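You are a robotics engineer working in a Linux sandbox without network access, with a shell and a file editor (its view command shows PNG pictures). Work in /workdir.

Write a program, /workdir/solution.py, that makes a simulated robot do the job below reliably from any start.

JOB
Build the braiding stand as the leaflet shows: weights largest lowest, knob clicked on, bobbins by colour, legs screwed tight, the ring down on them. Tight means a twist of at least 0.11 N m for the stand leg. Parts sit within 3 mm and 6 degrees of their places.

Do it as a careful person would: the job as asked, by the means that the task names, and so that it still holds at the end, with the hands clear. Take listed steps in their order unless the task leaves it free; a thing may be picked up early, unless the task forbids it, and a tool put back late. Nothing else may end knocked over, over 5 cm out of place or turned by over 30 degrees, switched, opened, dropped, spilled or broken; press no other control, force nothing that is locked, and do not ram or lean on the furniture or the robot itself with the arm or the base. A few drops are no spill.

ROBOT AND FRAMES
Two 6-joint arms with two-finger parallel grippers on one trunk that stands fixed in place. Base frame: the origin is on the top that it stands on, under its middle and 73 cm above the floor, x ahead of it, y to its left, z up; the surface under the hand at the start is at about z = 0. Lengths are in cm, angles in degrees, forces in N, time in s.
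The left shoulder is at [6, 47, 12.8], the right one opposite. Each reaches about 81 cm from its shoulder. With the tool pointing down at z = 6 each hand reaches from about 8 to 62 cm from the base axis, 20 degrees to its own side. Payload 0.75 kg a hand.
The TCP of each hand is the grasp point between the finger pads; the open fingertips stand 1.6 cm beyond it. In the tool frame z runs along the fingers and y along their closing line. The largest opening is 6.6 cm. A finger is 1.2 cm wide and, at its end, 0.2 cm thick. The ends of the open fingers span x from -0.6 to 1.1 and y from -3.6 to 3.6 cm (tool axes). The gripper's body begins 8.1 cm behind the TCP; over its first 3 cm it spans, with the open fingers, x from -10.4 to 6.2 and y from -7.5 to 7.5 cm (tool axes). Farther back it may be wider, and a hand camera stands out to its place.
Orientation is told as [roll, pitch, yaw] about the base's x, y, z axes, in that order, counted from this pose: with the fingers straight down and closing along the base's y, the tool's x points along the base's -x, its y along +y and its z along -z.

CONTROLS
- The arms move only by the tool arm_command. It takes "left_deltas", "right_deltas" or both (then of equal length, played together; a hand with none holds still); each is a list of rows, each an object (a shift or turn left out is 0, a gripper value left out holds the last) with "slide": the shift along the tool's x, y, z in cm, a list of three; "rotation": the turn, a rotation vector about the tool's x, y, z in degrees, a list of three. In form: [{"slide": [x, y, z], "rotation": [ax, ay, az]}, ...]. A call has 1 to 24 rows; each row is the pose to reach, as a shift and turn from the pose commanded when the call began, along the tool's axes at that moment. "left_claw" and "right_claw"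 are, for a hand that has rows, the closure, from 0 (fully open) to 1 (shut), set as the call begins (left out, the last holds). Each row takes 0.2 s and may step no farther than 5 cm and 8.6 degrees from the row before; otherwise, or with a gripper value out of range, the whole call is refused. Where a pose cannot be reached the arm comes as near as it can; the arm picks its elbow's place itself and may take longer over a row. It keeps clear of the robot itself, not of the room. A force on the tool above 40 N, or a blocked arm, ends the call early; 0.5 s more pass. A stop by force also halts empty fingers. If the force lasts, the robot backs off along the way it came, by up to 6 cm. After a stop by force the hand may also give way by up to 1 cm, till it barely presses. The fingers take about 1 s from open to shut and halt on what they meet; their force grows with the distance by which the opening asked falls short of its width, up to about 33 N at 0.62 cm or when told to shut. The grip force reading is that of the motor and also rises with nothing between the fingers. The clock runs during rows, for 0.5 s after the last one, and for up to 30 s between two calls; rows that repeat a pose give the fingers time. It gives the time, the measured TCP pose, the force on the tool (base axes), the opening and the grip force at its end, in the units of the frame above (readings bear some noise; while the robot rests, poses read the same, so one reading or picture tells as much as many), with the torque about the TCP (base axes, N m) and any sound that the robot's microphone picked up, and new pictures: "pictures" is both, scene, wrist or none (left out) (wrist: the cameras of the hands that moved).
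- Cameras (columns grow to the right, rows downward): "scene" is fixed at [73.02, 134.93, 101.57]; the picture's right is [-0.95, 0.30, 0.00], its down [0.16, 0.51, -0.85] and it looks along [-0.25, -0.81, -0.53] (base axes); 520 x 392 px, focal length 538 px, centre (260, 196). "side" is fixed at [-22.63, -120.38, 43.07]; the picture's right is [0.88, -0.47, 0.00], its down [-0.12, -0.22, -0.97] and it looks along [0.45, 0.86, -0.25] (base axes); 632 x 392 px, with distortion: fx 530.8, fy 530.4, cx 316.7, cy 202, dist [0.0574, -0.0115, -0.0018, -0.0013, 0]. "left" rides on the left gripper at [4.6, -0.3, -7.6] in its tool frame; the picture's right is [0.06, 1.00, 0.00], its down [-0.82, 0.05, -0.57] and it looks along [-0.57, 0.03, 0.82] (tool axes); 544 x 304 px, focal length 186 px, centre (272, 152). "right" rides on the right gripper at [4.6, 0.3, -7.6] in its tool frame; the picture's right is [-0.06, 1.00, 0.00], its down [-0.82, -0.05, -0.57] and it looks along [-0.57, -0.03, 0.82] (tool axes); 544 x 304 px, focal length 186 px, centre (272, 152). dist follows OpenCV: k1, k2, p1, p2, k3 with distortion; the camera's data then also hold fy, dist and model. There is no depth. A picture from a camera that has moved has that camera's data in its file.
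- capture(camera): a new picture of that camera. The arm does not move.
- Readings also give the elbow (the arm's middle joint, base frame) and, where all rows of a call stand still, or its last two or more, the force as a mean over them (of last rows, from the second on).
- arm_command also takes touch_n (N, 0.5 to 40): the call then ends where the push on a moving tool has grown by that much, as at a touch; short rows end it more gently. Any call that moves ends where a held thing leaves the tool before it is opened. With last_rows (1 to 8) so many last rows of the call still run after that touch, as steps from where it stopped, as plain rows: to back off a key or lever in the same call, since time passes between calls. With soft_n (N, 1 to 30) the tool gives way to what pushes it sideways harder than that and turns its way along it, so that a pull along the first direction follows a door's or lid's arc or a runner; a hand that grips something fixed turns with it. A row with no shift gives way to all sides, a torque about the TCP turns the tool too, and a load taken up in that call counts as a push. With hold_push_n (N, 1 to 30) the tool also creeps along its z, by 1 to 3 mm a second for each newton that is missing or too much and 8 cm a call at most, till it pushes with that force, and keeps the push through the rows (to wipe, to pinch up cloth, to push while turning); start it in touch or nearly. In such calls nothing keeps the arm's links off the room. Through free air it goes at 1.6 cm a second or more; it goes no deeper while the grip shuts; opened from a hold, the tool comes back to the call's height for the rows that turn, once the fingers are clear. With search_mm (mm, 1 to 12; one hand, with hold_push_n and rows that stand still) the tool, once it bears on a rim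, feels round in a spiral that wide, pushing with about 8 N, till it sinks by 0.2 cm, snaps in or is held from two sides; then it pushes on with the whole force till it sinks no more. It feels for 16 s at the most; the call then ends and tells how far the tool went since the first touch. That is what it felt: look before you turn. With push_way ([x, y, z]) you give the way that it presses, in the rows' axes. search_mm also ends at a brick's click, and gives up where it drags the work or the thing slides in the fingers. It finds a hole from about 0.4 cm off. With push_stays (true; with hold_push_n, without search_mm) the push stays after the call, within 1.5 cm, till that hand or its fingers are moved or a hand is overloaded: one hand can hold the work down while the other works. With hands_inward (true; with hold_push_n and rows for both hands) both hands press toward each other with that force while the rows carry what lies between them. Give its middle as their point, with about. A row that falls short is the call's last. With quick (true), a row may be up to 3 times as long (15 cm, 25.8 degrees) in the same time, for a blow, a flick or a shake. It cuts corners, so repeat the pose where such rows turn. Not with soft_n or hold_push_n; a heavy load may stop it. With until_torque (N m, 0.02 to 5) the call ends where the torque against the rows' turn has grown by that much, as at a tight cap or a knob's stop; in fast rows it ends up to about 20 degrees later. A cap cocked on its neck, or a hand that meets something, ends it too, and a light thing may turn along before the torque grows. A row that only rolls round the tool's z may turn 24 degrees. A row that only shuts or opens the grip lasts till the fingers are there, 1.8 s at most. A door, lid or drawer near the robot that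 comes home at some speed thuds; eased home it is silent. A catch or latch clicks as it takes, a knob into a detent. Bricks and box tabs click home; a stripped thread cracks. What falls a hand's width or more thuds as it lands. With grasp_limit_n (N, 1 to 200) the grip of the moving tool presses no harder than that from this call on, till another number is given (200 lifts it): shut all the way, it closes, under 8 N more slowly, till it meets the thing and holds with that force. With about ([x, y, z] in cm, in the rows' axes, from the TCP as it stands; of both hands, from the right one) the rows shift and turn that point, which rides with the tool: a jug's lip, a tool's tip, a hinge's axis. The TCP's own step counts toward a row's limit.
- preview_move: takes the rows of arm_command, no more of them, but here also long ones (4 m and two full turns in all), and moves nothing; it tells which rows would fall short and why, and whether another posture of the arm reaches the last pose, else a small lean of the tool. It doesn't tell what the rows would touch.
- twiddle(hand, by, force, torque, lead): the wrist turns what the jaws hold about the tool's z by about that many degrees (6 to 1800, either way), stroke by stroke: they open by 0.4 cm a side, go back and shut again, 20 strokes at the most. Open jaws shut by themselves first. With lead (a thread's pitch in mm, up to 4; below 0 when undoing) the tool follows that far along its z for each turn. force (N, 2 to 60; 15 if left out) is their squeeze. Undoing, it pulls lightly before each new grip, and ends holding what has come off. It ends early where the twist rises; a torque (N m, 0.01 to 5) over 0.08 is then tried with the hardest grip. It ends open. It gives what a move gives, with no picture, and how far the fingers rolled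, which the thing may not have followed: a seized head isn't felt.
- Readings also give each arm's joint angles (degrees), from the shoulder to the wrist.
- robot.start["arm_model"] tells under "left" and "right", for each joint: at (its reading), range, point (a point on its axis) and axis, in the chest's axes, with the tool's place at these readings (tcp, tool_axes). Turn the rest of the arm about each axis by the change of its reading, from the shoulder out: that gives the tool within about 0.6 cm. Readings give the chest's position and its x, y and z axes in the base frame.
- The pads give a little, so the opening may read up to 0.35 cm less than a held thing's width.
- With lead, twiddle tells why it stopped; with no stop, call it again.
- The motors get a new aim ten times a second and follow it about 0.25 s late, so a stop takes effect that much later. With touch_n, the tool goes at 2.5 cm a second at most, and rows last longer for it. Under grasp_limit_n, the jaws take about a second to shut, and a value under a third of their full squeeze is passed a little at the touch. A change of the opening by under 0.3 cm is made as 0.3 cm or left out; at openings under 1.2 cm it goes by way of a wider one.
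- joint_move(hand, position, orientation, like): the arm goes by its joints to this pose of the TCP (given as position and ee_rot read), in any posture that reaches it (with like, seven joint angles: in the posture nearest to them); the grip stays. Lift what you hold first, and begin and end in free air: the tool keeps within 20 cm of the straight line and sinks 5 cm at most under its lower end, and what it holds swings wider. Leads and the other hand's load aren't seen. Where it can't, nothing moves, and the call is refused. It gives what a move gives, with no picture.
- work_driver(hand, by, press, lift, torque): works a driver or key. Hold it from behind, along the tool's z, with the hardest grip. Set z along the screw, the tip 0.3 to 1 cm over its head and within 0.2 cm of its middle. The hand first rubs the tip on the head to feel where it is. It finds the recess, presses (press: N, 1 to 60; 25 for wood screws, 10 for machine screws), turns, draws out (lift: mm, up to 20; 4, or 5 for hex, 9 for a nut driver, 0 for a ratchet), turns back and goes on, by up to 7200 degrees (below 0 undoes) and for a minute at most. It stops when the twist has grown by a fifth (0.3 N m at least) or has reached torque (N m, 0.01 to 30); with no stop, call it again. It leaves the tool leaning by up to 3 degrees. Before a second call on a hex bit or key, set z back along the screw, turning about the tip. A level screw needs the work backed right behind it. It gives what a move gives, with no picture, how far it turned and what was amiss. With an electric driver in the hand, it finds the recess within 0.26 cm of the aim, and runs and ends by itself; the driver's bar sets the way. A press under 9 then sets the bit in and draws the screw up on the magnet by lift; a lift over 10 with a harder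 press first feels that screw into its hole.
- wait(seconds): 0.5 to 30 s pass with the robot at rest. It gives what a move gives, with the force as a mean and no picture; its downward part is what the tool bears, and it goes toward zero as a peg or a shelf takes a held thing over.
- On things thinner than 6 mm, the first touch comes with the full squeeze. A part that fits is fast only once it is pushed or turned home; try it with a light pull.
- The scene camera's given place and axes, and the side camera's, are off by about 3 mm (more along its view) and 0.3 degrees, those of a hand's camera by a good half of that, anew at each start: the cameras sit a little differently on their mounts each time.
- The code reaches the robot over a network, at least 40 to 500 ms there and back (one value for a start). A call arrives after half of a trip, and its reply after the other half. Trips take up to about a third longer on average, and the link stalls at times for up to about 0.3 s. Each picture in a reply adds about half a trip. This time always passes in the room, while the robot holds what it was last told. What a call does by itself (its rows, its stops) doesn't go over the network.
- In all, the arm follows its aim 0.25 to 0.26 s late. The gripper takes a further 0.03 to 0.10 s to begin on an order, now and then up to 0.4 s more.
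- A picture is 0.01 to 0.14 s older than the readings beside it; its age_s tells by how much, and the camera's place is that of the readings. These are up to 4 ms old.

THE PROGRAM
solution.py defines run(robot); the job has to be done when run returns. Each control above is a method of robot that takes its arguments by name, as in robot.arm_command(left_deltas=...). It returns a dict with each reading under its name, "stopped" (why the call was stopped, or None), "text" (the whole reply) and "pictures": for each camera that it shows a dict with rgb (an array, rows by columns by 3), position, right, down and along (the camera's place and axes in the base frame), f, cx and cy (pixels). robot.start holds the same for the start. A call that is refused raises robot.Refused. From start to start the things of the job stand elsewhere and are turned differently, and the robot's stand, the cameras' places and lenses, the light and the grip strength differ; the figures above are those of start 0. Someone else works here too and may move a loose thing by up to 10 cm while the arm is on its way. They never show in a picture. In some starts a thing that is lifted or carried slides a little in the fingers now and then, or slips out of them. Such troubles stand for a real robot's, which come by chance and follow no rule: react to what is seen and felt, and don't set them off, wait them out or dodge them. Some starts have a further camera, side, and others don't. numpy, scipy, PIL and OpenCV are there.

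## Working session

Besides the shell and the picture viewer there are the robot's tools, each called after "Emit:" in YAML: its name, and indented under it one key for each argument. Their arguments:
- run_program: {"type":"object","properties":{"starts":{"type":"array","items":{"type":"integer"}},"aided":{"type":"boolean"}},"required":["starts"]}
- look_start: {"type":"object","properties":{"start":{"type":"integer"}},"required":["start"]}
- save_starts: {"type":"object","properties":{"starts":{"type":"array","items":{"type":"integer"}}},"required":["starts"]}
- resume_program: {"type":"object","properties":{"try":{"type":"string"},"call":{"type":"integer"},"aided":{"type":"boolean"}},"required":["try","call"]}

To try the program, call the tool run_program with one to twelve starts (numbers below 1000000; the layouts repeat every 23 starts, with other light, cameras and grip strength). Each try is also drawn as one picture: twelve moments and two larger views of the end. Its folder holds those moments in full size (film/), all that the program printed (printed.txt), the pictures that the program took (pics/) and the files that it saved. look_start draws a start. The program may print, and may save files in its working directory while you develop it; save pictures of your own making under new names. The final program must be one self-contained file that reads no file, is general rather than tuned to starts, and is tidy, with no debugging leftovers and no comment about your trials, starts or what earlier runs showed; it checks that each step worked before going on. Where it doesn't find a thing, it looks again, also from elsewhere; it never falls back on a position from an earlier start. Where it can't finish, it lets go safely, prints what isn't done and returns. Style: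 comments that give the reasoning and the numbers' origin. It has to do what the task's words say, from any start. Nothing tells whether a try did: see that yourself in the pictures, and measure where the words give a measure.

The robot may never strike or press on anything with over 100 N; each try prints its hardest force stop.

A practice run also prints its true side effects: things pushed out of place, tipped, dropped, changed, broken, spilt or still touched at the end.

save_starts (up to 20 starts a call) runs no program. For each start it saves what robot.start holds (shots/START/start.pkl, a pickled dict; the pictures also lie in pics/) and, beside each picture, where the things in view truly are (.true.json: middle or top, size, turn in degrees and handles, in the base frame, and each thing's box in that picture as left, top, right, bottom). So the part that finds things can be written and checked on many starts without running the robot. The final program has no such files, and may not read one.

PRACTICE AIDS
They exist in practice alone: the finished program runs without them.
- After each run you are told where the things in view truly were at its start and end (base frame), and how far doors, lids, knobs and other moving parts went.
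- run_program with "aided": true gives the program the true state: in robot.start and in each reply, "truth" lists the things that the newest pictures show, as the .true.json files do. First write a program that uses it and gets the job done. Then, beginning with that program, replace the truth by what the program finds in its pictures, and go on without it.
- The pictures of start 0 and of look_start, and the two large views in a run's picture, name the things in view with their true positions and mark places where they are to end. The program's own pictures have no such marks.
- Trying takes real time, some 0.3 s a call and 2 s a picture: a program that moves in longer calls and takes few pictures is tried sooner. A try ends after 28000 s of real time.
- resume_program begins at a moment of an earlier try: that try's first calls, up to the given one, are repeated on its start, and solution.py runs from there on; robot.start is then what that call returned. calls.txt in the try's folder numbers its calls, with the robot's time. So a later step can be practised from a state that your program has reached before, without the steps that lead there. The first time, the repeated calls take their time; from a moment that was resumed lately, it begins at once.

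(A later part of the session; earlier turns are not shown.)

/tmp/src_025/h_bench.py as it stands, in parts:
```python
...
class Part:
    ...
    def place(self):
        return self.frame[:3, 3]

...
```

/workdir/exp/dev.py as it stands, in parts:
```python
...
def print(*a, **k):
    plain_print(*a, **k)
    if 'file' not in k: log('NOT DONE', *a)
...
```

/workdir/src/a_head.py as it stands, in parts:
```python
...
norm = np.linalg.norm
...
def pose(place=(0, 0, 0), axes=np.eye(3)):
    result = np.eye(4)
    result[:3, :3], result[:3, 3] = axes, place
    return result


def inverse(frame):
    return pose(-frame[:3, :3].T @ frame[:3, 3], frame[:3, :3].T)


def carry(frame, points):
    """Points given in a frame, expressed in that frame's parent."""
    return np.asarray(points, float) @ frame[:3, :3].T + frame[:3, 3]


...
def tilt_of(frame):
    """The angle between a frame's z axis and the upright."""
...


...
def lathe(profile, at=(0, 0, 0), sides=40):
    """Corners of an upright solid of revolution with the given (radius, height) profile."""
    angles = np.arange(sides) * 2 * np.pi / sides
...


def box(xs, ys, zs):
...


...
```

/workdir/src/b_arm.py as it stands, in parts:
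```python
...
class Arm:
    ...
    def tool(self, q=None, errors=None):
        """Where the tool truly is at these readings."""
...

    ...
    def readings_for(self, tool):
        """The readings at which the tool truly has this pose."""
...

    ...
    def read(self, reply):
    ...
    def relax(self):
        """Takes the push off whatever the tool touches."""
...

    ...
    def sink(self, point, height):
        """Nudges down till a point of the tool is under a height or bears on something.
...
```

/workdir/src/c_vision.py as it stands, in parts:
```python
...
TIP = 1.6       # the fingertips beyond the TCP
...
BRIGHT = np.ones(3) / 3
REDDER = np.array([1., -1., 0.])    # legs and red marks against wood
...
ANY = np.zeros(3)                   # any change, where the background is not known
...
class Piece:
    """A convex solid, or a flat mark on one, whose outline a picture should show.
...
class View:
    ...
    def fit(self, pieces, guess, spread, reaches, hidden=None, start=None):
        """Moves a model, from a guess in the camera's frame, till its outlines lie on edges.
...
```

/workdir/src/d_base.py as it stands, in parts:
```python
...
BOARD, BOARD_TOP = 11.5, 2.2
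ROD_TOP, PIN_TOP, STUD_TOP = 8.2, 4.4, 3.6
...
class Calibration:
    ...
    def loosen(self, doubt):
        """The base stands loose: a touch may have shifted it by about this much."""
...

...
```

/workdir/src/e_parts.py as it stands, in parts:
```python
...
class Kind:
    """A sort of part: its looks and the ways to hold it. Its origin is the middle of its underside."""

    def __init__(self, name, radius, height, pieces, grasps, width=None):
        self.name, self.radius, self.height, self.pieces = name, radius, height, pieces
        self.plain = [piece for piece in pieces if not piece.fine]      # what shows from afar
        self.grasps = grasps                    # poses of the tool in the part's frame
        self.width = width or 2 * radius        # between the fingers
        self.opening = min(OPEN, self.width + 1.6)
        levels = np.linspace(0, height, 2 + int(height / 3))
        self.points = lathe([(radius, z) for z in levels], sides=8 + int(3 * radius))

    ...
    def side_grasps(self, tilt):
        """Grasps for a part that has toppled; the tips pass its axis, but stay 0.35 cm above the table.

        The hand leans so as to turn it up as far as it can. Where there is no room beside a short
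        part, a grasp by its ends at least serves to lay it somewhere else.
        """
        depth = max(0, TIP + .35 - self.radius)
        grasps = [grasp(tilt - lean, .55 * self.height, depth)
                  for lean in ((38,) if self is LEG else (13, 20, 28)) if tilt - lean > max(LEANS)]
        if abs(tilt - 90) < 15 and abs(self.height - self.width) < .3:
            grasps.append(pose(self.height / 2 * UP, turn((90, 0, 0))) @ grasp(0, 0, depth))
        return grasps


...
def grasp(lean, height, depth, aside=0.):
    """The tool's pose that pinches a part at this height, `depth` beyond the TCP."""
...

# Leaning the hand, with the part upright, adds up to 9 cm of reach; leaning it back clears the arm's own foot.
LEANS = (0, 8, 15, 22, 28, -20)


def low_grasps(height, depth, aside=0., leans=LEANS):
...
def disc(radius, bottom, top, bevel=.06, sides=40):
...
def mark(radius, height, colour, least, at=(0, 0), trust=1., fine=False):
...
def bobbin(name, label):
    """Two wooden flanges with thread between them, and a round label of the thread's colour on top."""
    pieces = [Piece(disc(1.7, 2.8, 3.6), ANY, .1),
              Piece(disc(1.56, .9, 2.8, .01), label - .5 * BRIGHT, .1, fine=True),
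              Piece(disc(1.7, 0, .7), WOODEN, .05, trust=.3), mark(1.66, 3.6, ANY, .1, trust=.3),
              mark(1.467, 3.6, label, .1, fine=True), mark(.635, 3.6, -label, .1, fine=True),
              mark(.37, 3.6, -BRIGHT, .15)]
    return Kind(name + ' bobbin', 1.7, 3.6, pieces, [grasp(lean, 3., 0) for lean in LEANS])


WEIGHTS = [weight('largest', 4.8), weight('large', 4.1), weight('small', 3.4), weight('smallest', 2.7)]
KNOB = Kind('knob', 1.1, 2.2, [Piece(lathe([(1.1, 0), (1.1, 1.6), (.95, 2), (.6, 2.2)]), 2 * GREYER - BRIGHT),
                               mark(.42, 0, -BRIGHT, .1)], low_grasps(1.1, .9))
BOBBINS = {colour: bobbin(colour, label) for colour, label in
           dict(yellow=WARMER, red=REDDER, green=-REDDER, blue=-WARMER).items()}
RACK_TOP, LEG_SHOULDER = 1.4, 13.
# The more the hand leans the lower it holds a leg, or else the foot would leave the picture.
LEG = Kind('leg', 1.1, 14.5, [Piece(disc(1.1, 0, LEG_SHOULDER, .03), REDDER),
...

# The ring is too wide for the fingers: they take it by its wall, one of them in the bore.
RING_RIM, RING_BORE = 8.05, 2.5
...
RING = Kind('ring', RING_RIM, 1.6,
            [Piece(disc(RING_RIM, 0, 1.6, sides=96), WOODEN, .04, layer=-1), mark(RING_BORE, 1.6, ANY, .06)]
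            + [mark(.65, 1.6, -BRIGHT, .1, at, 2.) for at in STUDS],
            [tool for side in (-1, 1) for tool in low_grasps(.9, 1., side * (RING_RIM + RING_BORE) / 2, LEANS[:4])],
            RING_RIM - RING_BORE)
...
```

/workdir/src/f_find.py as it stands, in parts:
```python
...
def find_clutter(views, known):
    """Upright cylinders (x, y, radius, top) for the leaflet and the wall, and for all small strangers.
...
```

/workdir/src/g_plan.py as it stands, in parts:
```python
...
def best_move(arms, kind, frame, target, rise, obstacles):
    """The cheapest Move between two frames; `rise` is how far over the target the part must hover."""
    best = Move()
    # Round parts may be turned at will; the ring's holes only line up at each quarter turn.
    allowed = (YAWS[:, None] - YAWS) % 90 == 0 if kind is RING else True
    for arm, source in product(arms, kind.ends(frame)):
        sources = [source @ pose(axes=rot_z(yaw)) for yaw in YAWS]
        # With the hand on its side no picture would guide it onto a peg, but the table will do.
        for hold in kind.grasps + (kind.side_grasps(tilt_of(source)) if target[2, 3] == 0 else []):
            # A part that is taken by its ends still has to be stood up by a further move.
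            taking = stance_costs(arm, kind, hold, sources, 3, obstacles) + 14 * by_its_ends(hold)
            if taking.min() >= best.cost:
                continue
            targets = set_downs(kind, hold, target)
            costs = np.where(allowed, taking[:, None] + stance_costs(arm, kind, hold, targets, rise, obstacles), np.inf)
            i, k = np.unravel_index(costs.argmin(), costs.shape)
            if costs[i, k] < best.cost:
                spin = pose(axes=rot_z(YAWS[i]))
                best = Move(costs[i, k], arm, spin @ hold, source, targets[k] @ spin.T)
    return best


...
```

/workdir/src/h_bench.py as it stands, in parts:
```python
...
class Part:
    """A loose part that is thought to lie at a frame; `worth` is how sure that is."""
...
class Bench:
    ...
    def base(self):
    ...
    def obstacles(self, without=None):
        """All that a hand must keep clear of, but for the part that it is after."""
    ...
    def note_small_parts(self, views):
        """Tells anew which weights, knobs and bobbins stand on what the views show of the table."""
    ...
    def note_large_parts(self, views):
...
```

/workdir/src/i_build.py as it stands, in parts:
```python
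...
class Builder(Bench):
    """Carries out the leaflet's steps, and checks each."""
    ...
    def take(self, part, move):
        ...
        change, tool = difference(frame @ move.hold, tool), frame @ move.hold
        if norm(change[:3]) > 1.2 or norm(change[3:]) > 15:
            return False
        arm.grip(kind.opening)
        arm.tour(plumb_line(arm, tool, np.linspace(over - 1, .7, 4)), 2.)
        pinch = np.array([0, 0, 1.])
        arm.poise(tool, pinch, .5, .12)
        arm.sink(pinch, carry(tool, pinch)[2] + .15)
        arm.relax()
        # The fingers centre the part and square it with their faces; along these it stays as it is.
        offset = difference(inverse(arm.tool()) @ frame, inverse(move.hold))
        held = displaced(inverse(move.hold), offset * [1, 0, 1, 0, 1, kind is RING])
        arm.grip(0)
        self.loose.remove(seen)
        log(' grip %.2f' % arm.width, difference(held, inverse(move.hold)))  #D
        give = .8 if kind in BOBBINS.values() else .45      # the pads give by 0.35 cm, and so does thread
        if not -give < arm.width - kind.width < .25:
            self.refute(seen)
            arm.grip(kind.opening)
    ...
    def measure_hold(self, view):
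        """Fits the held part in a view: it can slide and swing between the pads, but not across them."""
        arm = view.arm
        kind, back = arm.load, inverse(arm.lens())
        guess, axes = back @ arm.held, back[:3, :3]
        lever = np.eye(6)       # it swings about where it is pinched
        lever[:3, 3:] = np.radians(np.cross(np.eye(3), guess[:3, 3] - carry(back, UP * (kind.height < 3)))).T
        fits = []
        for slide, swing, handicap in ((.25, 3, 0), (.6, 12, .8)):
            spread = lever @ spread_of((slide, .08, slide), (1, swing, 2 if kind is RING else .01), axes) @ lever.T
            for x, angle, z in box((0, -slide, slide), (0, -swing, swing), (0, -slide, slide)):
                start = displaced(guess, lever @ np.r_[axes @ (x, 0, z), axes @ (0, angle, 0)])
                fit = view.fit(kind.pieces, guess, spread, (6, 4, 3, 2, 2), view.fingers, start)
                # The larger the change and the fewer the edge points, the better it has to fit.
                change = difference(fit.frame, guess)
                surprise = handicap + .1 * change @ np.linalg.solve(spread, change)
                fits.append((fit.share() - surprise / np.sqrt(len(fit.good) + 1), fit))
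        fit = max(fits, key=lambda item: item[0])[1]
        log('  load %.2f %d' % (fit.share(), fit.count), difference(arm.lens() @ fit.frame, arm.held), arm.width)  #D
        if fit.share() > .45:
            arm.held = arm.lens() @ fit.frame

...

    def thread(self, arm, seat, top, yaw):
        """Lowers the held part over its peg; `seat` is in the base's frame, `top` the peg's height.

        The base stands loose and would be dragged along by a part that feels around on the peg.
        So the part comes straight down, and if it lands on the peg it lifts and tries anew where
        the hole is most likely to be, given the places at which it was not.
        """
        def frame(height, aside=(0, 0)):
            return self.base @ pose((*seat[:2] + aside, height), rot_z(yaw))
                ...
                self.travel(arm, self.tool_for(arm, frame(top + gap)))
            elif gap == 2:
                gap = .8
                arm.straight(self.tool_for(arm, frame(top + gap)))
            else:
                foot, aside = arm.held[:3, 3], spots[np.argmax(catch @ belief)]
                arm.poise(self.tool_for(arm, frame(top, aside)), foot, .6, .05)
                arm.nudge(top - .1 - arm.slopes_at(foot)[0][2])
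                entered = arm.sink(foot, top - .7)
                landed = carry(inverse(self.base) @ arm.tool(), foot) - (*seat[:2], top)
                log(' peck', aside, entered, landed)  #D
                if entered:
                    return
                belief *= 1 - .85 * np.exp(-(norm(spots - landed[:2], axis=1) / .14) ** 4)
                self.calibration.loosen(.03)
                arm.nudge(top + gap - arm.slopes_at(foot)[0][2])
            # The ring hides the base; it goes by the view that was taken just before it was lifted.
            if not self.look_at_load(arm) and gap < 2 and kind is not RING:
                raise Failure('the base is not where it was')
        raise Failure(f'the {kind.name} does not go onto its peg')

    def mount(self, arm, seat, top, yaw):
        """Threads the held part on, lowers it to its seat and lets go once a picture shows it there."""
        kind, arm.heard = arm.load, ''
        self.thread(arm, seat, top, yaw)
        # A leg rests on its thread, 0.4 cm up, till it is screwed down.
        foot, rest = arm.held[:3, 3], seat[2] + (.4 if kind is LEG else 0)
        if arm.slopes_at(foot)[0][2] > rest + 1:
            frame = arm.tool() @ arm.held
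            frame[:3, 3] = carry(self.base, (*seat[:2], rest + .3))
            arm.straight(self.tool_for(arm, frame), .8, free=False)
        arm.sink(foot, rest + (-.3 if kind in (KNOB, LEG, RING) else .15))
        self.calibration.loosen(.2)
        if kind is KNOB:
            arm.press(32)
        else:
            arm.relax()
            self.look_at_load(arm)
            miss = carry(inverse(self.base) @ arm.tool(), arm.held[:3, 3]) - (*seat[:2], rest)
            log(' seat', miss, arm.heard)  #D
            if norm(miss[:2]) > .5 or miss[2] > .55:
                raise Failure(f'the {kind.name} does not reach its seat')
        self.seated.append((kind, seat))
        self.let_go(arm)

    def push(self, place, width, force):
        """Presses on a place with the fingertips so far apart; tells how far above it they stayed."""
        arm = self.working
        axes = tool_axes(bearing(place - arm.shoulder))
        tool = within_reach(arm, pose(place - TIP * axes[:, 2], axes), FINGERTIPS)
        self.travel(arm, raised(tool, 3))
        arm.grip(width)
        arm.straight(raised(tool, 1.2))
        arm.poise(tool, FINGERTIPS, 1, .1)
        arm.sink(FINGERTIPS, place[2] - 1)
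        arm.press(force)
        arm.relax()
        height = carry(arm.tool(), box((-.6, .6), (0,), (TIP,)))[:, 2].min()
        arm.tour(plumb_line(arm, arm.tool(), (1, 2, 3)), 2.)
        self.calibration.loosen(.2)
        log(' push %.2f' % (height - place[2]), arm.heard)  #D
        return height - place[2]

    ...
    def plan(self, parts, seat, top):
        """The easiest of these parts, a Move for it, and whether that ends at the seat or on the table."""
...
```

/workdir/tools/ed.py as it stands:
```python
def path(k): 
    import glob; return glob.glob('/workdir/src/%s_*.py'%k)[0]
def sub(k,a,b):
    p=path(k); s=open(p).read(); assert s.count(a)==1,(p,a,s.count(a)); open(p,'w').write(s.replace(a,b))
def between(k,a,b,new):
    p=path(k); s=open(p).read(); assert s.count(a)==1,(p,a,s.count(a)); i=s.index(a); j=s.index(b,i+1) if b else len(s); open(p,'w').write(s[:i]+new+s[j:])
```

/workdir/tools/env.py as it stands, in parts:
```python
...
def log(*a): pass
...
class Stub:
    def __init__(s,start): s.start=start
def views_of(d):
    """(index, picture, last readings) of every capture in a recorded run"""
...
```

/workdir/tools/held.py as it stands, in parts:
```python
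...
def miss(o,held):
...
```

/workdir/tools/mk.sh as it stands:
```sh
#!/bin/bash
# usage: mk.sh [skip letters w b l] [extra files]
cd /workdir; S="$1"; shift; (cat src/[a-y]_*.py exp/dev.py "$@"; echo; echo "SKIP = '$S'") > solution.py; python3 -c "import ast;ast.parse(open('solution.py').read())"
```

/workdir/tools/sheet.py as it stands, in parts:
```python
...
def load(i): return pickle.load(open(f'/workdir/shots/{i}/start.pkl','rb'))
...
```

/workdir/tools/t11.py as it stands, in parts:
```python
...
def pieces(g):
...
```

```bash
cd /workdir && cp -r src src_031 && python3 - <<'EOF'
exec(open('tools/ed.py').read())
sub('e','''    def __init__(self, name, radius, height, pieces, grasps, width=None):
        self.name, self.radius, self.height, self.pieces = name, radius, height, pieces
''','''    def __init__(self, name, radius, height, pieces, grasps, width=None, in_hand=None):
        self.name, self.radius, self.height, self.pieces = name, radius, height, pieces
        self.in_hand = in_hand or pieces        # its looks between the fingers, over the board
''')
sub('e',"for lean in ((38,) if self is LEG else (13, 20, 28)) if tilt - lean > max(LEANS)]","for lean in ((38,) if self is LEG else (13, 20, 28)) if tilt - lean > STEEP]")
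sub('e','''# Leaning the hand, with the part upright, adds up to 9 cm of reach; leaning it back clears the arm's own foot.
LEANS = (0, 8, 15, 22, 28, -20)
''','''# Leaning the hand, with the part upright, adds up to 9 cm of reach; leaning it back clears the arm's own foot.
# Beyond STEEP the camera no longer sees a peg under the part, but the hand can fetch it out of a corner.
LEANS, STEEP = (0, 8, 15, 22, 28, -20, 36, 44), 30
''')
sub('e','''    return Kind(name + ' bobbin', 1.7, 3.6, pieces, [grasp(lean, 3., 0) for lean in LEANS])
''','''    in_hand = pieces[:2] + [Piece(pieces[2].corners, ANY)] + pieces[3:]     # there wood lies before wood
    return Kind(name + ' bobbin', 1.7, 3.6, pieces, [grasp(lean, 3., 0) for lean in LEANS], in_hand=in_hand)
''')
between('e',"# The more the hand leans the lower it holds a leg","# The ring is too wide",'''LEG_BODY = disc(1.1, 0, LEG_SHOULDER, .03)
LEG_HEAD = [Piece(lathe([(.58, LEG_SHOULDER), (.58, 14.2), (.4, 14.5)]), ANY),
            Piece(lathe([(1.08, LEG_SHOULDER)]), ANY, trust=.3), mark(.4, 14.5, ANY, .08)]
# The more the hand leans the lower it holds a leg, or else the foot would leave the picture.
# Shade helps to tell a leg from the rack and its neighbours; over the board its own shadow would mislead.
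LEG = Kind('leg', 1.1, 14.5, [Piece(LEG_BODY, REDDER - .3 * BRIGHT)] + LEG_HEAD,
           [grasp(lean, 11 - lean / 16, 0) for lean in (0, 8, 15, 20, 24)],
           in_hand=[Piece(LEG_BODY, REDDER)] + LEG_HEAD)

''')
sub('g','''        # With the hand on its side no picture would guide it onto a peg, but the table will do.
        for hold in kind.grasps + (kind.side_grasps(tilt_of(source)) if target[2, 3] == 0 else []):
''','''        for hold in kind.grasps + kind.side_grasps(tilt_of(source)):
            if target[2, 3] > 0 and 180 - tilt_of(hold) > STEEP:
                continue
''')
sub('i',"fit = view.fit(kind.pieces, guess, spread, (6, 4, 3, 2, 2), view.fingers, start)","fit = view.fit(kind.in_hand, guess, spread, (6, 4, 3, 2, 2), view.fingers, start)")
between('i',"                entered = arm.sink(foot, top - .7)","                self.calibration.loosen(.03)",'''                tried = [self.foot_from(arm, seat)[:2]]
                entered = arm.sink(foot, top - .7)
                log(' peck', aside, entered, tried[0], self.foot_from(arm, seat))  #D
                if entered:
                    return
                tried.append(self.foot_from(arm, seat)[:2])     # pressing slides it by about 0.1 cm
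                belief *= 1 - .85 * np.exp(-(cdist(spots, tried).min(1) / .14) ** 4)
''')
sub('i','''    def thread(self, arm, seat, top, yaw):''','''    def foot_from(self, arm, seat):
        """Where the held part's foot is, counted from a seat in the base's frame."""
        return carry(inverse(self.base) @ arm.tool(), arm.held[:3, 3]) - seat

    def thread(self, arm, seat, top, yaw):''')
sub('i','''            miss = carry(inverse(self.base) @ arm.tool(), arm.held[:3, 3]) - (*seat[:2], rest)
            log(' seat', miss, arm.heard)  #D
            if norm(miss[:2]) > .5 or miss[2] > .55:
''','''            miss = self.foot_from(arm, (*seat[:2], rest))
            log(' seat', miss, arm.heard)  #D
            # Weights and bobbins fit loosely: 1 cm down a peg, they slide the rest of the way by themselves.
            if norm(miss[:2]) > .5 or miss[2] > (.55 if kind in (LEG, RING) else 1.2):
''')
sub('i','''        arm.relax()
        height = carry(arm.tool(), box((-.6, .6), (0,), (TIP,)))[:, 2].min()
''','''        height = carry(arm.tool(), box((-.6, .6), (0,), (TIP,)))[:, 2].min()
        arm.relax()
''')
EOF
cat > tools/t55.py <<'EOF'
exec(open('/workdir/tools/env.py').read())
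# plan for the weight in the corner of start 86
import pickle
r,arms,vs=views_of('runs/031_start86'); B=Builder(Stub(r['start'])); st=r['states'][88]; B.calibration.state[:]=st['state']
for v in vs: v.arm=B.left if v.arm.side=='left' else B.right
ex=[v for v in vs if v.i<64]; B.ceiling=None
B.note_large_parts([v for v in ex if v.arm is B.left][1:7]); sv=[v for v in ex if v.arm is B.left][1:7]+[v for v in ex if v.arm is B.right][6:]
B.note_small_parts(sv); B.room,B.strangers=find_clutter(sv,np.vstack([B.obstacles(),(*B.base[:2,3],BOARD,0)]))
for kind,seat,top in ((WEIGHTS[1],(0,0,3.4),ROD_TOP),(BOBBINS['red'],(3.1,9.21,2.2),PIN_TOP),(KNOB,(0,0,7),ROD_TOP)):
  for at in ((64.7,-23.7),(66,-28),(65,-35),(58,-21.5),(68,-30)):
    B.loose=[p for p in B.loose if p.place[0]<55]; p=Part(kind,pose((*at,0)),1); B.loose.append(p)
    t=time.time(); part,m,direct=B.plan([p],np.array(seat),top)
    print(kind.name,at,'%.1f'%m.cost,direct,m.arm and ('lean %.0f'%(180-tilt_of(m.hold)),m.arm.readings_for(m.source@m.hold),m.target[:3,3]),'%.1fs'%(time.time()-t))
EOF
python3 tools/t55.py
```

```text
large weight (64.7, -23.7) 18.4 False ('lean 44', array([ 18.94,  38.56,  83.52,  30.82,  15.02, -34.61]), array([ 48., -24.,   0.])) 1.5s
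large weight (66, -28) 30.3 False ('lean 44', array([ 22.52,  39.34,  82.04, -42.68,  21.73,  60.33]), array([ 48., -26.,   0.])) 1.4s
large weight (65, -35) 16.0 False ('lean 44', array([ 19.18,  36.7 ,  87.15, -53.5 ,  27.71,  79.35]), array([ 46., -36.,   0.])) 1.6s
large weight (58, -21.5) 4.9 True ('lean 22', array([ 18.09,  52.46,  48.05,  24.41,  77.83, -89.97]), array([26.47,  4.73,  3.4 ])) 0.2s
large weight (68, -30) 107.5 False ('lean 44', array([ 19.54,  41.28,  78.25, -36.58,  21.4 ,  52.08]), array([ 48., -26.,   0.])) 1.5s
red bobbin (64.7, -23.7) 29.9 False ('lean 44', array([ 23.3 ,  38.53,  81.01, -18.34,  16.5 ,  26.79]), array([ 48., -24.,   0.])) 1.9s
red bobbin (66, -28) 57.6 False ('lean 44', array([ 22.18,  39.38,  79.41, -38.3 ,  23.44,  55.38]), array([ 48., -26.,   0.])) 1.9s
red bobbin (65, -35) 23.6 False ('lean 44', array([ 14.68,  34.09,  89.46, -37.16,  15.71,  49.96]), array([ 48., -38.,   0.])) 2.0s
red bobbin (58, -21.5) 4.4 True ('lean 15', array([ 20.82,  52.21,  45.01,  17.09,  80.25, -85.03]), array([35.97,  2.66,  2.2 ])) 0.2s
red bobbin (68, -30) 139.5 False ('lean 44', array([ 19.25,  41.44,  75.43, -32.54,  23.38,  47.54]), array([ 48., -26.,   0.])) 1.7s
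knob (64.7, -23.7) 18.2 False ('lean 44', array([ 23.41,  38.5 ,  83.28, -21.45,  14.46,  30.09]), array([ 48., -24.,   0.])) 1.8s
knob (66, -28) 35.2 False ('lean 44', array([ 22.46,  39.39,  81.59, -41.95,  21.97,  59.51]), array([ 48., -28.,   0.])) 1.9s
knob (65, -35) 17.5 False ('lean 44', array([ 19.09,  36.72,  86.76, -52.91,  27.86,  78.61]), array([ 48., -38.,   0.])) 2.0s
knob (58, -21.5) 4.8 True ('lean 22', array([ 18.17,  52.41,  47.93,  24.4 ,  77.96, -89.83]), array([26.47,  4.73,  7.  ])) 0.2s
knob (68, -30) 113.3 False ('lean 44', array([ 19.48,  41.36,  77.76, -35.89,  21.69,  51.31]), array([ 48., -28.,   0.])) 1.8s
```

```bash
cd /workdir; python3 - <<'EOF'
import json,glob,numpy as np
# where do the kit's loose parts lie, over the layouts?
X=[]
for s in range(23):
    P={}
    for f in glob.glob('/workdir/shots/%d/pics/*.true.json'%s):
        for t in json.load(open(f))['things']: P[t['name'],tuple(t['centre'])]=1
    Q=[(c,n) for n,c in P if 'bobbin' in n and 'braid' in n or 'counterweight' in n or 'weight knob' in n]
    print(s,len(Q),sorted([c[:2] for c,n in Q],key=lambda c:-c[0])[:3])
EOF
```

```text
0 13 [(53.6, -28.7), (47.3, -27.9), (44.3, -38.5)]
1 13 [(59.1, -32.8), (47.3, -31.1), (44.3, -42.6)]
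2 13 [(51.9, -34.9), (43.4, -27.7), (42.1, -33.0)]
3 13 [(54.5, -44.7), (53.1, -26.5), (40.8, -18.6)]
4 13 [(56.1, -20.9), (49.0, -22.3), (38.8, -38.2)]
5 13 [(62.9, -17.0), (46.7, -17.1), (41.9, -16.8)]
6 13 [(52.3, -33.6), (40.3, -45.5), (40.1, -28.5)]
7 13 [(56.3, -27.2), (50.9, -35.9), (44.3, -19.3)]
8 13 [(56.9, -29.8), (49.5, -26.5), (42.9, -43.3)]
9 13 [(49.4, -27.3), (42.2, -15.1), (34.7, -28.3)]
10 13 [(49.4, -16.6), (46.1, -38.7), (41.5, -20.0)]
11 13 [(50.7, -30.3), (42.8, -20.1), (40.2, -45.9)]
12 13 [(57.4, -28.0), (43.0, -43.3), (42.4, -18.1)]
13 13 [(54.5, -29.7), (51.6, -17.0), (49.2, -24.0)]
14 13 [(60.2, -24.2), (50.5, -17.8), (45.1, -29.6)]
15 13 [(50.4, -30.9), (42.1, -20.4), (41.5, -36.8)]
16 13 [(43.2, -18.8), (42.7, -32.3), (41.4, -46.2)]
17 13 [(59.7, -25.0), (50.2, -31.7), (46.8, -43.1)]
18 13 [(60.5, -27.0), (53.6, -33.1), (47.4, -24.5)]
19 13 [(56.4, -30.9), (48.3, -43.9), (47.9, -23.9)]
20 13 [(59.7, -38.5), (45.3, -25.5), (43.4, -38.1)]
21 13 [(54.0, -39.8), (48.2, -34.4), (46.5, -12.5)]
22 13 [(42.9, -37.3), (42.6, -17.3), (40.6, -23.8)]
```

```bash
cd /workdir && tools/mk.sh ''
```

```text
(no output)
```

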